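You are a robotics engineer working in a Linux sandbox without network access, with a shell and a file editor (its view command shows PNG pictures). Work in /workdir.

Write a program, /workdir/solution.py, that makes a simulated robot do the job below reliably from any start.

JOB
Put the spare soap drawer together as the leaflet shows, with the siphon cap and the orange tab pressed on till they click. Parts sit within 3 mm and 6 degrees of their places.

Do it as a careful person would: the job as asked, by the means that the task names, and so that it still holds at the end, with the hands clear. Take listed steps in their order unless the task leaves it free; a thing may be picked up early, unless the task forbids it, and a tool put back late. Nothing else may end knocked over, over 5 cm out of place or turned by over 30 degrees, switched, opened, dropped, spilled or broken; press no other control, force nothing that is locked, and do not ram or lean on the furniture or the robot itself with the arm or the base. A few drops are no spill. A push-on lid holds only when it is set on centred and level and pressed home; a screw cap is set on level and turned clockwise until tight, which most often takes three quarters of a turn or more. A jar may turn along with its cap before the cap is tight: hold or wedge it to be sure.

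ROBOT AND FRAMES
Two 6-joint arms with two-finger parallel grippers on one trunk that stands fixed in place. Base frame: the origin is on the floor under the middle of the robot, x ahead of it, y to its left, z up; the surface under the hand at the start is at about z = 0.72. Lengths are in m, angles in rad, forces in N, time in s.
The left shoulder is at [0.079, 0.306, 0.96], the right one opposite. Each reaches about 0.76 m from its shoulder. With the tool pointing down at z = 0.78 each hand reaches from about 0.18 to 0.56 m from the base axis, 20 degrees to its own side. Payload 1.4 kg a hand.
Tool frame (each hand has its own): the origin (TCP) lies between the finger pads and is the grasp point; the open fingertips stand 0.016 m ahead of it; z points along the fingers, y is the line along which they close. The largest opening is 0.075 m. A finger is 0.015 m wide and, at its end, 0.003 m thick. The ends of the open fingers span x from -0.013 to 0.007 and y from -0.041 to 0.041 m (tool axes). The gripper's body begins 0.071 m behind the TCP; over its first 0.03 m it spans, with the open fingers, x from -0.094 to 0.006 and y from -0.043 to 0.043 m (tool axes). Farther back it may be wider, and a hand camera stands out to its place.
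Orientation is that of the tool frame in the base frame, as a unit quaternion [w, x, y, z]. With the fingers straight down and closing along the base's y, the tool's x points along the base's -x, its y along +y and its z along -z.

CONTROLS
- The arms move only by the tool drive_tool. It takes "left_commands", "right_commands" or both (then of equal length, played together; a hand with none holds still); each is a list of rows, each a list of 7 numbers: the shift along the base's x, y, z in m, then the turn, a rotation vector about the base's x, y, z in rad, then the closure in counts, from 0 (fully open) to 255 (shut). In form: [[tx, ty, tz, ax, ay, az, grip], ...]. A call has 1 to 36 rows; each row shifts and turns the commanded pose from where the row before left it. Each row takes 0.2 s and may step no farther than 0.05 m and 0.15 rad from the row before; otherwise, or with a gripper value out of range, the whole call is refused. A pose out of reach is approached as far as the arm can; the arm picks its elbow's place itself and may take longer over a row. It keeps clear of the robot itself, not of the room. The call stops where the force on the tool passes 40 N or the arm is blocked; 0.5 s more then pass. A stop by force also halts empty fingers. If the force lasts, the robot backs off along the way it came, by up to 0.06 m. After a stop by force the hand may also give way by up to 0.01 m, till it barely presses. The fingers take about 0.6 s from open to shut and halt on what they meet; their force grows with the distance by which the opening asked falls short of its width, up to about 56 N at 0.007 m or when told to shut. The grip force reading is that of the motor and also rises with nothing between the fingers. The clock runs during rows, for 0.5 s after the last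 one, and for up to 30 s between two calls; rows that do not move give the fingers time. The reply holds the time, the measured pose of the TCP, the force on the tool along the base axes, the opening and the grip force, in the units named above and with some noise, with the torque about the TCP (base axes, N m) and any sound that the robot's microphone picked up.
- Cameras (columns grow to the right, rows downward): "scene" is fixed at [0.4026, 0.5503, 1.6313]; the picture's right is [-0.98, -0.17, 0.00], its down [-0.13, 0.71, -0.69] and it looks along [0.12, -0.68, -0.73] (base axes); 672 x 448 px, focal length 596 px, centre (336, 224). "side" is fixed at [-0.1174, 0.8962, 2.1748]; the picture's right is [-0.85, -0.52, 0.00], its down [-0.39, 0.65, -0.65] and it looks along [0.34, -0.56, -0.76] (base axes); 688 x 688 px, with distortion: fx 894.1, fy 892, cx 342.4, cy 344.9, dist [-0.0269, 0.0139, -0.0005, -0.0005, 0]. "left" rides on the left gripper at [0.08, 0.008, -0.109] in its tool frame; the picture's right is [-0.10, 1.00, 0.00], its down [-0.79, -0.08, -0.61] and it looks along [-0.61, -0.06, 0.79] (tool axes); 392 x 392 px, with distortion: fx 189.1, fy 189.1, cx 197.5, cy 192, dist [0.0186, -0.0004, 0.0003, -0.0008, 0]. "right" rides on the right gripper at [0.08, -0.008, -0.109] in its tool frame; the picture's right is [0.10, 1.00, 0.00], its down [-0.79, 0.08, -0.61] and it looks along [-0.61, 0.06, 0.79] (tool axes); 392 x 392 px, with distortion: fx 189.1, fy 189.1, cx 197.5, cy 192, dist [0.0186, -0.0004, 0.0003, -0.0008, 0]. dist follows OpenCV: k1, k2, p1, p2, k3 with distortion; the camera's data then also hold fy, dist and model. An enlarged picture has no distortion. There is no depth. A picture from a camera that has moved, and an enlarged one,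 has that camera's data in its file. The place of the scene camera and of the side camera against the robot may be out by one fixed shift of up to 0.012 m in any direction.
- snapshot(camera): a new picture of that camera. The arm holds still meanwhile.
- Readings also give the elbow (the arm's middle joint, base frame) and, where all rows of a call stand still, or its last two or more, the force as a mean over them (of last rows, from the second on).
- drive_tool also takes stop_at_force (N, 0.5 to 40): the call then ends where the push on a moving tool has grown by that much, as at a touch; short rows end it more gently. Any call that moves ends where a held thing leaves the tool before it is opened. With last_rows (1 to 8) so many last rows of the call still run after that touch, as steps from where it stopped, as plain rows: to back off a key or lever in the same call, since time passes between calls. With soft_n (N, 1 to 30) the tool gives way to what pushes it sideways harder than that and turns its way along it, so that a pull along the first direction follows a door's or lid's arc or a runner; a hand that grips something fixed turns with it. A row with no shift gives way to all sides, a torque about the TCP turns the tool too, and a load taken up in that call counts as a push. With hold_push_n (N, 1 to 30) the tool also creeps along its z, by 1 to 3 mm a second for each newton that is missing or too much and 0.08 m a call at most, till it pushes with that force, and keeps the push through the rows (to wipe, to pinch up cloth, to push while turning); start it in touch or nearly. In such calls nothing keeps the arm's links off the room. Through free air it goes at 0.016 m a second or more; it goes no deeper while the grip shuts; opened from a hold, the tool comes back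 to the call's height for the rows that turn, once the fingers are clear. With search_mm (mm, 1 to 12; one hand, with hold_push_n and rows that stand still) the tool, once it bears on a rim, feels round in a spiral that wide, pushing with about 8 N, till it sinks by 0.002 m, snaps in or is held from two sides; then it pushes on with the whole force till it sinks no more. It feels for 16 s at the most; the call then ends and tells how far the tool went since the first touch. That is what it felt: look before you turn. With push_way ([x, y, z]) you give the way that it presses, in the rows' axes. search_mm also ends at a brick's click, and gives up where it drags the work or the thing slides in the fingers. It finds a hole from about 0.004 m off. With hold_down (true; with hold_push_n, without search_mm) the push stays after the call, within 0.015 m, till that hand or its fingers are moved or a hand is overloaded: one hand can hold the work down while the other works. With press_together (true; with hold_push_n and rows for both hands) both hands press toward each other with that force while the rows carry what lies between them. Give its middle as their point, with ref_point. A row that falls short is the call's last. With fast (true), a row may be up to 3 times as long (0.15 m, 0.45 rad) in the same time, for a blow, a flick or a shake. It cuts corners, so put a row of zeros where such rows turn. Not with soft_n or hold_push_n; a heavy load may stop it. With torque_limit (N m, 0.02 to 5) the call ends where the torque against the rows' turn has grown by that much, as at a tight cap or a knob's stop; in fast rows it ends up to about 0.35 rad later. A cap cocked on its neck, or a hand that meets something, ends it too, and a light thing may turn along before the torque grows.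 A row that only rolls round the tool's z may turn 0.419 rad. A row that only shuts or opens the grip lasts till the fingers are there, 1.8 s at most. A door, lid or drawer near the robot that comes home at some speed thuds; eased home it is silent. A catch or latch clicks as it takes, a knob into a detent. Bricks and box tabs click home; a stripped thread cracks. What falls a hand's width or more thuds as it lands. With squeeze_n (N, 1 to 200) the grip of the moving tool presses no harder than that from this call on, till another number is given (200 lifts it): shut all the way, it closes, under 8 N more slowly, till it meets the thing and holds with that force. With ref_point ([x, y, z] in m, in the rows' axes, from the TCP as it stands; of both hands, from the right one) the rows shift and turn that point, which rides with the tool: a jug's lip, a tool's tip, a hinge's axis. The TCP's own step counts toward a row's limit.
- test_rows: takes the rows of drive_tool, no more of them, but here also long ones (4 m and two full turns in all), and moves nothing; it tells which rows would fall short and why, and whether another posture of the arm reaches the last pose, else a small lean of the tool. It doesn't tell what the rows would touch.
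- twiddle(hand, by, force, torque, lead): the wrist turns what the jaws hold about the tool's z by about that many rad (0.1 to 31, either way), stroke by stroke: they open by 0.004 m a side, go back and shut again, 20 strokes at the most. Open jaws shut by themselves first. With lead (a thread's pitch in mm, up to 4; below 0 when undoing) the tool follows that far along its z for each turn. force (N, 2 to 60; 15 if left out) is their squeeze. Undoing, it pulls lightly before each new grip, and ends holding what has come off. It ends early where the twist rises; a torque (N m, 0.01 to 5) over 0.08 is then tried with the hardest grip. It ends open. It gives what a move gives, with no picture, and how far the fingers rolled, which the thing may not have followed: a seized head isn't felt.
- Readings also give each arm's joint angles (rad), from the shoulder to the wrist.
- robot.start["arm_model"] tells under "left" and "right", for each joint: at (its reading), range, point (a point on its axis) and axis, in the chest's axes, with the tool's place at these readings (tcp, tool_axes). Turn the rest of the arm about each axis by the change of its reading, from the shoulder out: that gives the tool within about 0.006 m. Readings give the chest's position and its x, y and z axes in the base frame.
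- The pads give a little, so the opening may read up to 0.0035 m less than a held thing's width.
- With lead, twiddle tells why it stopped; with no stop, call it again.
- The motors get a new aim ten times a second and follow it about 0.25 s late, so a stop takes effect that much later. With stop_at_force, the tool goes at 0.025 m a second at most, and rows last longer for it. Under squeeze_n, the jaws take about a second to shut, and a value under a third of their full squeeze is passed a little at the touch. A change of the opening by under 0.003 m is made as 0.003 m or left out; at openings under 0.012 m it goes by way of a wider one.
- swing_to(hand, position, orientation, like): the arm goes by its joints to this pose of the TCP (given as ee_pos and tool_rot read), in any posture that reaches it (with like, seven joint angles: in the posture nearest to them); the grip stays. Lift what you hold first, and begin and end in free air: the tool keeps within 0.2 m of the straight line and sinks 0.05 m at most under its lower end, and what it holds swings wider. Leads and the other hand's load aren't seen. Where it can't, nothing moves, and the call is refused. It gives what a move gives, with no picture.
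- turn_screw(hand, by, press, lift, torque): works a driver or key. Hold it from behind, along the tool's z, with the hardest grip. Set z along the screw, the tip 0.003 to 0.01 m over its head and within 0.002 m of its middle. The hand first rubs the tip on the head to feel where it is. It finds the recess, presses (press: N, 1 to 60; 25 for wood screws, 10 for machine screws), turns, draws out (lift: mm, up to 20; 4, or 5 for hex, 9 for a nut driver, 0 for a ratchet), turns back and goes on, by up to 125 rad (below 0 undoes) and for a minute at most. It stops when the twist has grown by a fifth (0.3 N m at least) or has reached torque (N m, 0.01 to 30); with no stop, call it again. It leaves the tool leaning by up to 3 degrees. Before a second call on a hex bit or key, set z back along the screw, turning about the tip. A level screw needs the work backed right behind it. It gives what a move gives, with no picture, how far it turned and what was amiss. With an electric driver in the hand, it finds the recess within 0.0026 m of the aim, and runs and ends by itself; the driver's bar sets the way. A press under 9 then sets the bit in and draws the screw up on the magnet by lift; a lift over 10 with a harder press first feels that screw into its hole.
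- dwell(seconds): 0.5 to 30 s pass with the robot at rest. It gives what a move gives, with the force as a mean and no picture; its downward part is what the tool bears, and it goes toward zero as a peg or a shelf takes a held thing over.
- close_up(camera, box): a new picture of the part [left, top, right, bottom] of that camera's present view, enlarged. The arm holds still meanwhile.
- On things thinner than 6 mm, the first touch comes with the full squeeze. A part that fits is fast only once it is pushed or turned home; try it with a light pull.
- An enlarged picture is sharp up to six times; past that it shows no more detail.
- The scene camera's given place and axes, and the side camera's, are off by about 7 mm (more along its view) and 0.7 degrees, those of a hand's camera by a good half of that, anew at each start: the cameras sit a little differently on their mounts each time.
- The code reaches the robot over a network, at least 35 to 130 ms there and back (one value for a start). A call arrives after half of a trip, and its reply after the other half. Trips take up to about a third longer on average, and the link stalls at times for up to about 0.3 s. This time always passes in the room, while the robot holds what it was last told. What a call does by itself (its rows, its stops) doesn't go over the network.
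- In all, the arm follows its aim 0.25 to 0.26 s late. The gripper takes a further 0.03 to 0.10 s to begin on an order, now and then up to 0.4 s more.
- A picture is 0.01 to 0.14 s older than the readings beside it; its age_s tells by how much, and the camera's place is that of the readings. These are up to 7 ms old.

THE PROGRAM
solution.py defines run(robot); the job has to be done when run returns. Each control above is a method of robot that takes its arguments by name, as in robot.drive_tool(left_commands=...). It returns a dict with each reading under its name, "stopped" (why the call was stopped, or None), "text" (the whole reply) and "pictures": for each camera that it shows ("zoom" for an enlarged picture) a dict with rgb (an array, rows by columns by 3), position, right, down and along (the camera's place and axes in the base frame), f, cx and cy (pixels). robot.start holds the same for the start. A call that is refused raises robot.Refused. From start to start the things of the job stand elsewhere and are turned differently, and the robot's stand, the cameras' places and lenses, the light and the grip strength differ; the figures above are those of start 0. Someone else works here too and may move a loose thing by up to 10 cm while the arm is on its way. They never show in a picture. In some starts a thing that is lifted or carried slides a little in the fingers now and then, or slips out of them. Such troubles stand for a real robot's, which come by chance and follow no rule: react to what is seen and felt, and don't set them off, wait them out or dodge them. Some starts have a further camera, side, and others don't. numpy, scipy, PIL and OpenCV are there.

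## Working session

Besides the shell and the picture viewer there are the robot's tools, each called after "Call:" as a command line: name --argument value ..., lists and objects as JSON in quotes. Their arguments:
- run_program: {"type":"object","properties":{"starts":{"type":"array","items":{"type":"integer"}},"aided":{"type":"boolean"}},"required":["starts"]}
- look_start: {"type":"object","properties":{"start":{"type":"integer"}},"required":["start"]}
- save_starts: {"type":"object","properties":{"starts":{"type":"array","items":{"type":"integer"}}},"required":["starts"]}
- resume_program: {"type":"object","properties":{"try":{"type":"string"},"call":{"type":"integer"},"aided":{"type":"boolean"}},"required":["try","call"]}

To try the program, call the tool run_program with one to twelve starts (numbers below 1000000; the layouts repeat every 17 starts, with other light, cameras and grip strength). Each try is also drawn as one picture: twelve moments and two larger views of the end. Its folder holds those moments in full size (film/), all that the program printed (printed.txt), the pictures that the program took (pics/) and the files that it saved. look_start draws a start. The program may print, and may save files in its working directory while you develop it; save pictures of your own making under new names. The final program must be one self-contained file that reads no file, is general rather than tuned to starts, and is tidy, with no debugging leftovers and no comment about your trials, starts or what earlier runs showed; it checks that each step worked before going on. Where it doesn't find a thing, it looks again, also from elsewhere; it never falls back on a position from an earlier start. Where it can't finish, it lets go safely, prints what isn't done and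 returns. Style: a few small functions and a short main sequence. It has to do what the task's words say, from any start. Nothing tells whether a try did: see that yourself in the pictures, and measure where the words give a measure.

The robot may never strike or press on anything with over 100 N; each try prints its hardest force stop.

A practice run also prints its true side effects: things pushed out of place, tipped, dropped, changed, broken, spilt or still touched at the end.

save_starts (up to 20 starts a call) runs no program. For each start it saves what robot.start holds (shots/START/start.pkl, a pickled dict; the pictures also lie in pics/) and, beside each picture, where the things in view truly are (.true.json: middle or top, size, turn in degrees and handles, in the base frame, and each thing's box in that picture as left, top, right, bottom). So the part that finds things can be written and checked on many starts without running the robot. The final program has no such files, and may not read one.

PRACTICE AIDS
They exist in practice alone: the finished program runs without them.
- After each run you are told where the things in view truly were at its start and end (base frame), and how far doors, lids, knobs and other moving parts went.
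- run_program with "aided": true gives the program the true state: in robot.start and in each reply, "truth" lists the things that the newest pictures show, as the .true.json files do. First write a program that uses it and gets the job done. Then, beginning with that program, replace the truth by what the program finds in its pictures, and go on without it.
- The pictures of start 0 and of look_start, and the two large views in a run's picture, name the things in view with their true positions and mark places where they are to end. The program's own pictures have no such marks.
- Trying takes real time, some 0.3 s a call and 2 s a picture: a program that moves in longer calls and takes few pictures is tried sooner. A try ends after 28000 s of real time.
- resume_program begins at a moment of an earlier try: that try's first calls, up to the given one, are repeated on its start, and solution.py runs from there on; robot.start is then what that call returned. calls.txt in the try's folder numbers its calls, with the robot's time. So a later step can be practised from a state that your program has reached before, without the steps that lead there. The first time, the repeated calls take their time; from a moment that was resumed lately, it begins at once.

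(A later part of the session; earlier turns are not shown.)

```bash
cd /workdir && wc -l src/*.py dev/debug.py && cat build.sh && cat dev/debug.py
```

```text
    74 src/1_geometry.py
   158 src/2_shapes.py
   237 src/3_vision.py
    83 src/4_parts.py
   307 src/5_arm.py
   247 src/6_world.py
   213 src/7_find.py
   206 src/8_plan.py
   409 src/9_work.py
   159 dev/debug.py
  2093 total
#!/bin/bash
cd /workdir; python3 - "$@" <<'P'
import glob,sys
fs=sorted(glob.glob('src/*.py'))+sys.argv[1:]
open('solution.py','w').write('\n\n'.join(open(f).read() for f in fs))
P
import pickle as _pk, time as _tm, sys as _sys, traceback as _tb
np.set_printoptions(precision=2,suppress=True,linewidth=190)
_N=[0];_G={};_T={}
def _gam(i): return (255*(i/255.)**.7).astype(np.uint8)
def _draw(v,sh,T,text,im=None):
    im=_gam(v.picture['rgb']).copy() if im is None else im;v=View(v.picture,v.pose,v.screens)
    for u in v.project(moved(T,seen_edges(v,sh,T)[0]))-.5: cv2.circle(im,(int(u[0]*16),int(u[1]*16)),10,(255,0,0),-1,cv2.LINE_AA,4)
    cv2.putText(im,text,(4,14),0,.45,(255,255,0),1);return im
def _name(sh): return next((p.name for p in PARTS if p.shape is sh),'body' if sh is BODY.shape else 'fingers')
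def _g(a,b): return np.round(gap(a,b)*np.repeat([1,1/DEG],3),1)
def _log(*a): print('[%d]'%_G.get('calls',0),*a)
def _wrapfit(fname):
    f=globals()[fname]
    def w(shape,pose,views,*a,**k):
        top=not _G.get('in');_G['in']=True
        try: r=f(shape,pose,views,*a,**k)
        finally:
            if top: _G['in']=False
        if top:
            _N[0]+=1;p0=pose[0] if fname=='search' else pose;who=_sys._getframe(1).f_code.co_name;who=_sys._getframe(2).f_code.co_name if who[0]=='<' else who
            _log('#%d'%_N[0],who,fname,_name(shape),'%.2f'%r.score,r.count,_g(p0,r.pose))
            ims=[_draw(v,shape,r.pose,'%d %s %s %.2f'%(_N[0],who,_name(shape),r.score)) for v in views]
            if ims:
                h=max(i.shape[0] for i in ims);cv2.imwrite('f%03d.jpg'%_N[0],np.hstack([np.pad(i,((0,h-i.shape[0]),(0,0),(0,0))) for i in ims])[...,::-1],[1,90])
        return r
    globals()[fname]=w
_wrapfit('fit');_wrapfit('search');_wrapfit('refine')
def _trace(owner,name,show=None):
    f=getattr(owner,name) if owner else globals()[name]
    def w(*a,**k):
        try: r=f(*a,**k)
        except Trouble as e: _log(name,'TROUBLE',e);raise
        _log(name,show(r,*a) if show else '');return r
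    setattr(owner,name,w) if owner else globals().__setitem__(name,w)
class _Robot:
    def __init__(s,r): 
        s.r=r;s.start=r.start;s.Refused=r.Refused
        for t in r.start.get('truth') or []: _G.setdefault('truth',{})[t['name'].split()[-1]]=t
    def __getattr__(s,n):
        def call(**k):
            if _tm.time()-_G['t0']>_G.get('cap',5000): raise RuntimeError('time cap')
            _G['calls']=_G.get('calls',0)+1;t=_tm.time();r=getattr(s.r,n)(**k);_T.setdefault(n[:5]+k.get('camera','')[:2],[]).append(_tm.time()-t)
            for t in r.get('truth') or []: _G.setdefault('truth',{})[t['name'].split()[-1]]=t
            if n=='drive_tool':
                odd=[l for l in r['text'].split('\n') if not l.startswith(('clock','left_','right_','chest','left joints','right joints','stops so far'))]
                if odd: _log('TEXT',str(odd).replace('hand out of reach, approached as far as the arm can','OOR'))
            return r
        return call
def _vs(cell,part,pose):
    t=_G.get('truth',{}).get(part.name.split()[-1]);b=_G.get('truth',{}).get('body')
    mid=moved(pose,part.shape.middle);yaw=np.arctan2(*(pose[1::-1,2] if part is CAP else pose[1::-1,0]))/DEG
    if not t or not b: return mid,round(yaw,1)
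    B=shift(*1000*np.array(b['centre'][:2]),729)@turn(Z,b['yaw']*DEG)
    return mid,'err',mid-moved(inv(B),1000*np.array(t['centre'])),round((yaw-t['yaw']+b['yaw']+90)%360-90,1)
_learn=Arm.learn
def _l(s,tool):
    before=s.tool();_learn(s,tool);_log('learn',s.name,_g(before,tool))
Arm.learn=_l
_run=run
def run(robot):
    t=_G['t0']=_tm.time()
    import builtins;P=builtins.print;f=open('log.txt','w')
    def p(*a):
        P(*a,file=f);f.flush()
        if not str(a[0]).startswith('[') and not _G.get('quiet'): P(*a)
    globals()['print']=p
    try: _run(_Robot(robot))
    except Exception: print('time cap' if 'time cap' in _tb.format_exc() else _tb.format_exc()[-900:])
    finally:
        print('real %.0f s, cpu %.0f, %d calls'%(_tm.time()-t,_tm.process_time(),_G.get('calls',0)));_pk.dump(_F,open('follow.pkl','wb'));_pk.dump(_S,open('states.pkl','wb'))
def _top(name,show=None):
    f=globals()[name]
    def w(*a,**k):
        _log('>>',name,*[x.name for x in a if isinstance(x,(Part,Arm))])
        r=f(*a,**k)
        if show: _log('<<',name,*show(r,*a))
        return r
    globals()[name]=w
def _tilt(T): return round(float(np.arccos(np.clip(-T[2,2],-1,1))/DEG))
_top('plan_step',lambda r,c,p:(r.arm.name,'tilt',_tilt(c.poses[p]@r.grasp),'w',r.width,'cost %.1f'%r.cost,None if r.spot is None else r.spot[:3,3],'q',r.arm.solve(c.poses[p]@r.grasp)))
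_top('find',lambda r,c,p:(p.name,*_vs(c,p,c.poses[p])))
for _n in('take','drag','set_down','seat','press','check_heading','let_go'): _top(_n)
_top('check_seat',lambda r,c,a,p:(p.name,'MISFIT',np.round(misfit(c,p)*np.repeat([1,1/DEG],3),1)))
def _save(items,who,score):
    _N[0]+=1;ims=[]
    for v,things in items:
        im=None
        for sh,T in things: im=_draw(v,sh,T,'%d %s %.2f'%(_N[0],who,score),im)
        ims.append(im)
    h=max(i.shape[0] for i in ims);cv2.imwrite('f%03d.jpg'%_N[0],np.hstack([np.pad(i,((0,h-i.shape[0]),(0,0),(0,0))) for i in ims])[...,::-1],[1,90]);return _N[0]
_ad=adjust
def adjust(sightings,centre,tw,*a):
    r=_ad(sightings,centre,tw,*a)
    if not _G.get('in'): _G.setdefault('adj',[]).append((r,sightings,centre))
    return r
def _best(who):
    A=_G.pop('adj')
    if not A: return ('hidden',)
    r,S,C=max(A,key=lambda a:evidence(a[0]));V={}
    for s in S: V.setdefault(id(s.view),(s.view,[]))[1].append((s.shape,twisted(C,s.signs@r.pose)@s.pose))
    return 'f%d'%_save(V.values(),who,r.score),'/'.join('%.2f'%a[0].score for a in A[:3]),'%.2f'%r.score,np.round(r.pose*np.repeat([1,1/DEG],3),1).ravel()
_ml=measure_load
def measure_load(cell,arm):
    _G['adj']=[]
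    try: return _ml(cell,arm)
    finally: _log('HELD',*_best('held'),'open %.1f'%arm.opening)
_lo=locate
def locate(cell,arm,shape,held,cu):
    _G['adj']=[];_dump('loc',cell,arm=arm.name,held=held)
    try: r=_lo(cell,arm,shape,held,cu)
    finally: _log('LOC',*_best('loc'))
    p=arm.part
    if p:
        tw=gap(shift(z=p.rise)@cell.goal(p)@p.symmetries,arm.tool()@r)*np.repeat([1,1/DEG],3);_log('LOAD',p.name,'vs entry',np.round(tw[norm(tw[:,3:],axis=1).argmin()],1))
    return r
def _state(cell):
    nm=lambda p:p and p.name
    return dict(cameras=dict(cell.cameras),origin=cell.origin,poses={p.name:T for p,T in cell.poses.items()},done={p.name:T for p,T in cell.done.items()},known=[p.name for p in cell.known_heading],
        arms=[dict({k:v for k,v in vars(a).items() if k!='robot'},part=nm(a.part),sightings=list(a.sightings)) for a in cell.arms])
_S=[]
def _dump(kind,cell,**k): _S.append(dict(k,kind=kind,call=_G.get('calls',0),state=_state(cell)))
_adv=advance
def advance(cell,part):
    _dump('adv',cell,part=part.name);_log('ADV',part.name,'t=%d'%(_tm.time()-_G['t0']));return _adv(cell,part)
_ins=install
def install(cell,part):
    if part.name in _G.get('only',part.name) and part not in cell.done: _ins(cell,part)
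_ci=Cell.__init__
def _c(s,r): _G['cell']=s;_ci(s,r)
Cell.__init__=_c
def _arm(name,show):
    f=getattr(Arm,name)
    def w(s,*a,**k):
        n=_G.get('calls',0);T=s.tool();r=f(s,*a,**k);_log(' ',name,'calls',_G.get('calls',0)-n,*show(s,T,*a,**k));return r
    setattr(Arm,name,w)
_arm('glide',lambda s,T,pose,*a,**k:('by',_g(T,pose)[:3],'miss',_g(pose,s.tool())))
_arm('line_up',lambda s,T,t,sl,h,tol:('miss %.2f'%s.drop_miss(t,sl),'h %.1f'%(s.tool()[2,3]-s.tool(t)[2,3]),'q',s.joints))
_arm('sink_to',lambda s,T,h,tol:('by %.1f short %.1f'%(h-T[2,3],s.tool()[2,3]-h),))
_arm('bear',lambda s,T,f,*a,**k:(f,'moved',_g(T,s.tool())))
_arm('grip',lambda s,T,o,*a:(o,'->%.1f'%s.opening))

_F=[];_fo=Arm.follow
def _f(s,*st,free=True):
    path=np.vstack([s.joints,*st]);rec=dict(arm=s.name,path=path,free=free,band=s.friction(path[-1])[1],sag=s.friction(path[-1])[0],aim=s.aim,part=s.part and s.part.name,who=_sys._getframe(1).f_code.co_name,call=_G.get('calls',0))
    _fo(s,*st,free=free);_F.append(dict(rec,q=s.joints))
Arm.follow=_f
_pl=Arm.play
def _p(s,*a,**k):
    part=s.part
    try: _pl(s,*a,**k)
    except Trouble:
        if part and not s.part: _log('SLIP',part.name,(s.tool()@s.held)[:3,3])
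        raise
Arm.play=_p
_cu=Arm.catch_up
def _cu2(s,pic):
    q=s.joints;d=gap(s.shoulder@forward(q)@camera_mount(s.side),reported_pose(pic))[:3];_cu(s,pic)
    if s.joints is not q: _log('CATCHUP',d,(s.joints-q)/DEG)
Arm.catch_up=_cu2
```

```bash
cd /workdir && cat src/9_work.py
```

```text
# ---------------------------------------------------------------- measuring

GRIP_FORCE = 30
FIRM, SLIDING = (0.5, 0.5, 0.5, 0.006, 0.006, 0.006), (1.3, 0.5, 5, 0.02, 0.13, 0.02)
SEATED = (2, 2, 5, 0.05, 0.05, 0.05)
STANDING, ON_THE_BOARD = (4, 4, 4, 0.008, 0.008, 0.05), (5, 5, 0.3, 0.003, 0.003, 0.05)
STEADY, KINEMATICS = (1, 1, 1, 0.01, 0.01, 0.01), (0.7, 0.7, 0.7, 0.002, 0.002, 0.002)


def anchored(cell, view, spread):
    """The view with its camera where the drawer body in its picture says it is."""
    pose = cell.poses[BODY]
    seen = fit(BODY.shape, pose, [view], 1.5, spread)
    if seen.score < 0.75:
        guesses = along_sight(view, BODY.shape, pose, (-6, 0, 6), (-2, 0, 2))
        seen = max(seen, search(BODY.shape, guesses, [view], 12, spread, way="round", tries=3), key=evidence)
    return View(view.picture, pose @ inv(seen.pose) @ view.pose, view.screens) if evidence(seen) > 30 else view


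def track_body(cell, views):
    """Brings the pose of the loose drawer body up to date; a part that has entered it goes along."""
    pose = cell.poses[BODY]
    level = shift(*pose[:2, 3]) @ turn(Z, np.arctan2(pose[1, 0], pose[0, 0]))
    seen = fit(BODY.shape, level, views, 1.5, ON_THE_BOARD)
    if seen.score < 0.75:
        seen = max(seen, search(BODY.shape, level @ turn(Z, np.arange(-6, 7, 2) * DEG), views, 15, ON_THE_BOARD),
                   key=evidence)
    if seen.score > 0.6 and evidence(seen) > 60:
        for part in [part for part in cell.poses if part is BODY or has_entered(cell, part)]:
            cell.poses[part] = seen.pose @ inv(pose) @ cell.poses[part]


def fixed_views(cell, shape, pose):
    """Close-ups of the drawer body and a shape at it from the fixed cameras, tied to the body anew."""
    focus = np.vstack([surround(shape, pose, 20), surround(BODY.shape, cell.poses[BODY], 0)])
    shares = {camera: cell.sees(camera, BODY.shape, cell.poses[BODY]) for camera in cell.cameras}
    views = [cell.look(camera, focus) for camera in sorted(shares, key=shares.get, reverse=True)
             if shares[camera] > 0.15 or cell.sees(camera, shape, pose) > 0.15]
    if views:
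        track_body(cell, views)
    return [anchored(cell, view, STEADY) for view in views]


def showing(views, shape, pose):
    return [view for view in views if share_seen(view, shape, pose) > 0.15]


def fit_load(arm, views):
    """Finds how the part sits in the fingers; it takes clear signs to believe that it slid down or swung in them."""
    shape, tool = arm.part.shape, arm.tool()
    pads, pose = tool @ PADS @ turn(Y, np.arctan2(tool[2, 0], tool[2, 2])), tool @ arm.held
    sightings = [Sighting(view, shape, pose) for view in showing(views, shape, pose)]
    coarse = [view.scaled(0.9 / view.zoom_at(pads[:3, 3])) for view, *_ in sightings]
    swings = [twisted(pads, [0, 0, 0, 0, angle * DEG, 0]) for angle in range(-42, 43, 3)]
    swings.sort(key=lambda swing: -sum(slide(view, shape, swing @ pose, 1, "round", True)[0] for view in coarse))
    starts = [*swings[:4], *(shift(*-depth * pads[:3, 2]) for depth in (0, 3, 6, 9))]

    def merit(seen):
        change = norm(gap(np.eye(4), inv(pads) @ seen.pose @ pads) / SLIDING)
        return seen.score - 1 / np.sqrt(seen.count + 1) - 0.05 * change - 0.1 * min(change, 0.25)
    best = max(adjust(sightings, pads, FIRM, 1.2), *(adjust(sightings, pads, SLIDING, 2, start) for start in starts),
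               key=merit)
    if best.score > 0.45:
        arm.held = inv(tool) @ best.pose @ pose
    return best.score > 0.45


def measure_load(cell, arm):
    """Checks the held part with the hand's camera, unless too much of it is hidden; gives the view."""
    shape = arm.part.shape
    view = cell.look(arm.name, surround(shape, arm.tool() @ arm.held, 20))
    in_the_open = share_seen(View(view.picture, view.pose, cell.things()), shape, arm.tool() @ arm.held) > 0.5
    if in_the_open and not fit_load(arm, [view]):
        raise Trouble(f"the {arm.part.name} is not to be seen in the hand")
    return view


def locate(cell, arm, close_up):
    """Finds from all cameras at once where the hand is over the drawer body; gives their views."""
    whole, hand, tool = cell.look(arm.name), fingers(round(arm.opening)), arm.tool()
    fixed = fixed_views(cell, arm.part.shape, tool @ arm.held) if arm.part else fixed_views(cell, hand, tool)
    body, watching = cell.poses[BODY], showing(fixed, hand, tool)
    scenery = [(BODY.shape, body)] + [(part.shape, body @ lie) for part, lie in cell.done.items() if part is CUP]
    sightings = ([Sighting(view, *thing, -1) for view in (whole, close_up) for thing in scenery]
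                 + [Sighting(view, hand, tool) for view in watching])
    starts = [np.eye(4), anchored(cell, whole, AS_SEEN).pose @ inv(whole.pose)]
    if watching:
        guesses = along_sight(watching[0], hand, tool, range(-6, 7, 3))
        starts.append(search(hand, guesses, watching, 12, STEADY, "across").pose @ inv(tool))
    seen = max((adjust(sightings, tool @ PADS, KINEMATICS, 1.2, start) for start in starts), key=evidence)
    if seen.score < 0.5:
        raise Trouble(f"the {arm.name} hand is not to be made out over the drawer body")
    arm.learn(seen.pose @ tool)
    close_up = cell.view(arm.name, close_up.picture)
    return [close_up, *(View(view.picture, view.pose, close_up.screens) for view in fixed)]


def misfit(cell, part):
    """The twist from the part's place to where it is, about its middle."""
    middle = shift(*part.shape.middle)
    twists = gap(cell.goal(part) @ part.symmetries @ middle, cell.poses[part] @ middle)
    return twists[norm(twists[:, 3:], axis=1).argmin()]


# ---------------------------------------------------------------- handling

def sight(cell, arm, part, pose, radius):
    """The part's pose as the hand sees it, if it sees enough of it."""
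    if cell.sees(arm.name, part.shape, pose) < 0.3:
        return pose
    view = cell.look(arm.name, surround(part.shape, pose, radius + 5))
    seen = search(part.shape, [spun(part.shape, pose, a * DEG) for a in (-4, 0, 4)], [view], radius,
                  STANDING, "across")
    miss = gap(pose, seen.pose)
    if seen.score < 0.5 or norm(miss[:3]) > radius + 6 or norm(miss[3:]) > 15 * DEG:
        cell.lose(part)
    return seen.pose


def approach(cell, arm, tool):
    """Brings the hand to above a pose and makes sure that everything is still where it was."""
    cell.travel(arm, tool)
    if audit(cell):
        raise Trouble("something was moved meanwhile")


def backed_off(tool, distance):
    """The tool pose drawn off a grasp: straight up, or along the finger pads if these are not upright."""
    across, along = tool[:3, 1], tool[:3, 2]
    return shift(*distance * unit(Z - across[2] * across - abs(across[2]) * along)) @ tool


def grasp_pose(step, pose):
    """The tool pose for the planned grasp, turned about the pads as little as it takes to be within reach."""
    swing, swivel = DEG * np.mgrid[-8:9, -8:9].reshape(2, -1)
    tools = swivelled(pose @ step.grasp @ PADS @ turn(Y, swing) @ inv(PADS), step.skew + swivel)
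    costs = np.where(step.arm.room(tools) > 0.04, np.hypot(swing, swivel), np.inf)
    if costs.min() == np.inf:
        raise Trouble(f"the {step.part.name} is out of reach that way")
    return tools[costs.argmin()]


def straddle(cell, step):
    """Brings the open fingers round the part by sight; gives the twist from the pads to where they should be."""
    arm, part = step.arm, step.part
    pose = sight(cell, arm, part, cell.poses[part], 12)
    arm.glide(shift(z=5) @ backed_off(grasp_pose(step, pose), 25))
    pose = sight(cell, arm, part, pose, 10)
    for attempt in range(4):
        tool = grasp_pose(step, pose)
        arm.glide(backed_off(tool, 7), 5)
        arm.glide(tool, 2, free=False)
        arm.sink_to(tool[2, 3], 1.5)
        pose = sight(cell, arm, part, pose, 4)
        miss = gap(PADS, inv(arm.tool()) @ pose @ step.grasp @ PADS)
        if (abs(miss[:3]) < np.array([2, 3, 1.5]) * (1 + attempt / 3)).all():
            return miss
        if attempt and norm(miss[:3]) > 12:
            break
    raise Trouble(f"the fingers do not get round the {part.name}")


def take(cell, step):
    """Takes hold of a part as planned."""
    arm, part = step.arm, step.part
    tool = swivelled(cell.poses[part] @ step.grasp, step.skew)
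    approach(cell, arm, backed_off(tool, 15))
    arm.grip(step.width + JAW_ROOM)
    cell.failed_grasps.append(tool)
    miss = straddle(cell, step)
    del cell.poses[part]
    arm.grip(0, GRIP_FORCE)
    if abs(arm.opening + 1 - step.width) > 3:
        arm.grip(step.width + JAW_ROOM)
        arm.glide(backed_off(arm.tool(), 25), 4)
        raise Trouble(f"the fingers did not close on the {part.name} as planned")
    cell.failed_grasps.pop()
    arm.part, arm.width = part, step.width
    arm.held = nudged(PADS, miss * [1, 0, 1, 0, 1, 0]) @ inv(step.grasp @ PADS)


def let_go(cell, arm):
    """Opens the fingers as far as there is room and draws them off."""
    terrain, tool, part = cell.terrain(), arm.tool(), arm.part
    openings = [round(min(75, arm.width + room)) for room in (18, 14, 10, RELEASE_ROOM)]
    rooms = [terrain.clearance(tool[None], hand_hull(opening, arm.side), 2)[0] for opening in openings]
    cell.poses[part], arm.part = tool @ arm.held, None
    arm.grip(openings[np.argmax(np.minimum(rooms, 0))])
    arm.glide(backed_off(arm.tool(), 35), 4)


def set_down(cell, arm, wish):
    """Stands the held part on the board, at the wished pose or as much like it as the grip allows."""
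    part, grasp = arm.part, inv(arm.held)
    spots = np.concatenate([wish[None], free_spots(cell, part, part.rests, 400)])
    costs = reach_costs(arm, cell.terrain(), spots @ grasp, arm.width + RELEASE_ROOM, 25, slack=3)
    costs += 4 * spot_costs(cell, part, spots) + 30 * (1 - spots[:, 2, :3] @ wish[2, :3])
    if costs.min() == np.inf:
        raise Trouble(f"there is no room to set the {part.name} down")
    spot = spots[0 if costs[0] < np.inf else costs.argmin()]
    approach(cell, arm, spot @ grasp)
    with suppress(Trouble):
        measure_load(cell, arm)
    tool = spot @ inv(arm.held)
    arm.glide(shift(z=10) @ tool, 5)
    arm.glide(tool, 2, free=False)
    arm.sink_to(tool[2, 3] - 4, 1.0)
    let_go(cell, arm)
    cell.poses[part] = spot
    cell.poses[part] = sight(cell, arm, part, spot, 10)


def outset(cell, arm):
    """From where the held part enters to where it is lined up: higher and nearer if it hangs beside the body."""
    return shift(*unit((arm.base - cell.goal(arm.part))[:2, 3]) * arm.part.apron / 6, arm.part.apron)


def way_in(cell, arm, headings, slack):
    """The best of these headings for the held part as it sits in the fingers, and its fall; None if none will do."""
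    grasp = Grasps(inv(arm.held)[None], np.array([arm.width]), 0)
    (cost,), (heading,), (fall,) = seat_costs(cell, arm, arm.part, grasp, headings, slack)
    return (heading, fall) if cost < np.inf else (None, None)


def start_in(arm, tool):
    """Lowers the lined-up part a little past where it enters, with a wiggle if it catches."""
    if arm.part.apron:
        arm.sink_to(tool[2, 3] + arm.part.apron - 8, 2)
        arm.glide(shift(z=4) @ tool, 3, free=False, chosen=PLANAR)
    bottom = tool[2, 3] - min(9, arm.part.rise + 1)
    arm.sink_to(bottom, 2)
    if arm.tool()[2, 3] > bottom + 3:
        arm.bear(3, arm.held, wiggle=1)


def enter(cell, arm, heading):
    """Lines the held part up over its place and starts it in, until pictures show that it has entered."""
    part, tries, dither = arm.part, 0, np.zeros(2)
    for attempt in range(20):
        fit_load(arm, locate(cell, arm, measure_load(cell, arm)))
        entry = cell.goal(part) @ shift(*dither, part.rise) @ heading
        tool, height = entry @ inv(arm.held), gap(entry, arm.tool() @ arm.held)[2]
        if height < -min(5.5, 0.55 * part.rise):
            return
        if way_in(cell, arm, heading[None], 3.5)[0] is None:
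            raise Trouble(f"the {part.name} has swung in the fingers")
        target, above = arm.solve(outset(cell, arm) @ tool), height - part.apron
        slopes, tolerance = arm.slopes(target, arm.held) * part.levers[:, None], 0.7 + 0.05 * attempt
        if -1 < above < 9 and arm.drop_miss(target, slopes) < 1.4 * tolerance:
            start_in(arm, tool)
            tries, dither = tries + 1, min(1.5, 0.5 * tries) * cell.rng.uniform(-1, 1, 2)
        else:
            if not -1 < above < 15:
                arm.glide(shift(z=12) @ arm.tool(target), 4, free=above > 0)
            arm.line_up(target, slopes, 4.5, tolerance)
    raise Trouble(f"the {part.name} does not go in")


def seat(cell, arm, heading, fall):
    """Carries the held part to its place, lowers it as far as the fingers have room, and lets go."""
    part = arm.part
    cell.travel(arm, outset(cell, arm) @ cell.goal(part) @ shift(z=part.rise) @ heading @ inv(arm.held))
    cell.brought.add(part)
    enter(cell, arm, heading)
    fall = way_in(cell, arm, heading[None], 3)[1] or fall
    tool = cell.goal(part) @ shift(z=fall) @ heading @ inv(arm.held)
    for _ in range(3):
        if arm.tool()[2, 3] > tool[2, 3] + 2 + 2 * part.clicks:
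            arm.glide(tool, 3, free=False)
        if arm.tool()[2, 3] > tool[2, 3] + 4 + 2 * part.clicks:
            arm.bear(3, arm.held, wiggle=1)
    let_go(cell, arm)
    check_seat(cell, arm, part)


def check_seat(cell, arm, part, least_score=0.5):
    """Finds where a part has come to rest, between where it was left and its place."""
    fixed = showing(fixed_views(cell, part.shape, cell.goal(part)), part.shape, cell.goal(part))
    left_at, down = cell.poses[part], misfit(cell, part)[:3]
    starts = [shift(*-share * down) @ left_at for share in np.linspace(0, 1, 2 + int(abs(down[2]) / 3))]
    whole = anchored(cell, cell.look(arm.name), AS_SEEN)
    close_up = cell.look(arm.name, np.vstack([surround(part.shape, start, 15) for start in starts]))
    views = [View(close_up.picture, whole.pose, close_up.screens), *fixed]
    seen = max((fit(part.shape, start, views, 2, SEATED) for start in starts), key=evidence)
    if seen.score < least_score:
        del cell.poses[part]
        raise Trouble(f"the {part.name} is not to be seen at its place")
    cell.poses[part] = seen.pose


def deliver(cell, arm, spot):
    """Takes the held part to its place or, if a spot is given or the grip does not suit, to the board."""
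    arm.glide(shift(z=25) @ arm.tool(), 4, free=False)
    measure_load(cell, arm)
    heading, fall = way_in(cell, arm, arm.part.symmetries, 3)
    if spot is None and heading is not None:
        seat(cell, arm, heading, fall)
    else:
        set_down(cell, arm, arm.tool() @ arm.held if spot is None else spot)


def drag(cell, arm, end):
    """Lifts the front of the drawer body over the low stops that it stands between, and slides it to a pose."""
    tipped = twisted(shift(y=95), [0, 0, 0, -4 * DEG, 0, 0]) @ inv(arm.held)
    first, last = arm.tool() @ arm.held @ tipped, shift(y=3, z=4) @ end @ tipped
    try:
        arm.glide(first, 2, free=False)
        arm.sink_to(first[2, 3], 1.5)
        arm.glide(last, 3, free=False)
        arm.glide(shift(*gap(arm.tool(), last)[:2].clip(-12, 12)) @ last, 3, free=False)
        arm.glide(shift(y=3) @ end @ inv(arm.held), 2, free=False)
    finally:
        let_go(cell, arm)
    find(cell, BODY)


def carry_out(cell, step):
    take(cell, step)
    (drag if step.part is BODY else deliver)(cell, step.arm, step.spot)


def press(cell, part):
    """Bears on the part's top with shut fingers, harder and harder until it clicks or is down."""
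    arm, touch, tip = plan_press(cell, part)
    cell.travel(arm, cell.poses[part] @ touch)
    arm.grip(0, GRIP_FORCE)
    arm.glide(shift(z=14) @ cell.poses[part] @ touch, 5)
    locate(cell, arm, cell.look(arm.name, surround(part.shape, cell.poses[part], 50)))
    tool = cell.poses[part] @ touch
    target = arm.solve(tool)
    arm.line_up(target, arm.slopes(target, tip) * np.c_[[1, 1, 1, 3, 3, 3]], 4, 1.0)
    arm.sink_to(tool[2, 3] - 4, 1.0)
    heard = arm.clicks
    for force in (6, 12, 18, 23, 27, 30) if part.clicks else (4,):
        if arm.clicks == heard:
            arm.bear(force, tip, wiggle=not part.clicks)
    arm.glide(shift(z=35) @ tool, 4)
    check_seat(cell, arm, part)


# ---------------------------------------------------------------- the job

def is_home(cell, part):
    miss = misfit(cell, part)
    return norm(miss[:3]) < 2.3 and norm(miss[3:5]) < 4.5 * DEG


def has_entered(cell, part):
    miss = misfit(cell, part)
    return norm(miss[:2]) < 4 and miss[2] < part.rise - 1.5 and norm(miss[3:]) < 14 * DEG


def empty_hands(cell):
    for arm in cell.arms:
        if arm.part:
            set_down(cell, arm, arm.tool() @ arm.held)


def advance(cell, part):
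    """Takes the next step with a part, whatever state it is in."""
    empty_hands(cell)
    audit(cell)
    if has_entered(cell, part):
        return press(cell, part)
    if part.turns != 2 and part not in cell.known_heading:
        check_heading(cell, part)
    carry_out(cell, plan_pull(cell, part) or plan_clearing(cell, part) or plan_step(cell, part))


def install(cell, part):
    """Works on a part until it is seen at its place and, if it is one that clicks, has been heard to."""
    heard, troubles, times_home = cell.clicks(), [], 0
    for _ in range(20):
        try:
            advance(cell, part)
        except Trouble as trouble:
            troubles.append(str(trouble))
            if troubles.count(str(trouble)) > (1 if "found" in str(trouble) else 3):
                raise
            print(f"Trying again: {trouble}.")
            cell.known_heading.discard(part)
            continue
        times_home = (times_home + 1) * is_home(cell, part)
        silent = part.clicks and cell.clicks() == heard
        if times_home > 3 * silent:
            if silent:
                print(f"The {part.name} is pressed down, but no click was heard.")
            cell.done[part] = inv(cell.poses[BODY]) @ cell.poses.pop(part)
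            return
    raise Trouble(f"the {part.name} could not be put in its place")


def run(robot):
    cell = Cell(robot)
    try:
        for arm in cell.arms:
            arm.go(PARKED)
        find_body(cell)
        for arm in cell.arms:
            calibrate(cell, arm)
        for part in PARTS:
            install(cell, part)
    except Trouble as trouble:
        print(f"Stopped: {trouble}. Not done:", ", ".join(p.name for p in PARTS if p not in cell.done))
        with suppress(Trouble):
            empty_hands(cell)
    for arm in cell.arms:
        with suppress(Trouble):
            cell.park(arm)
```

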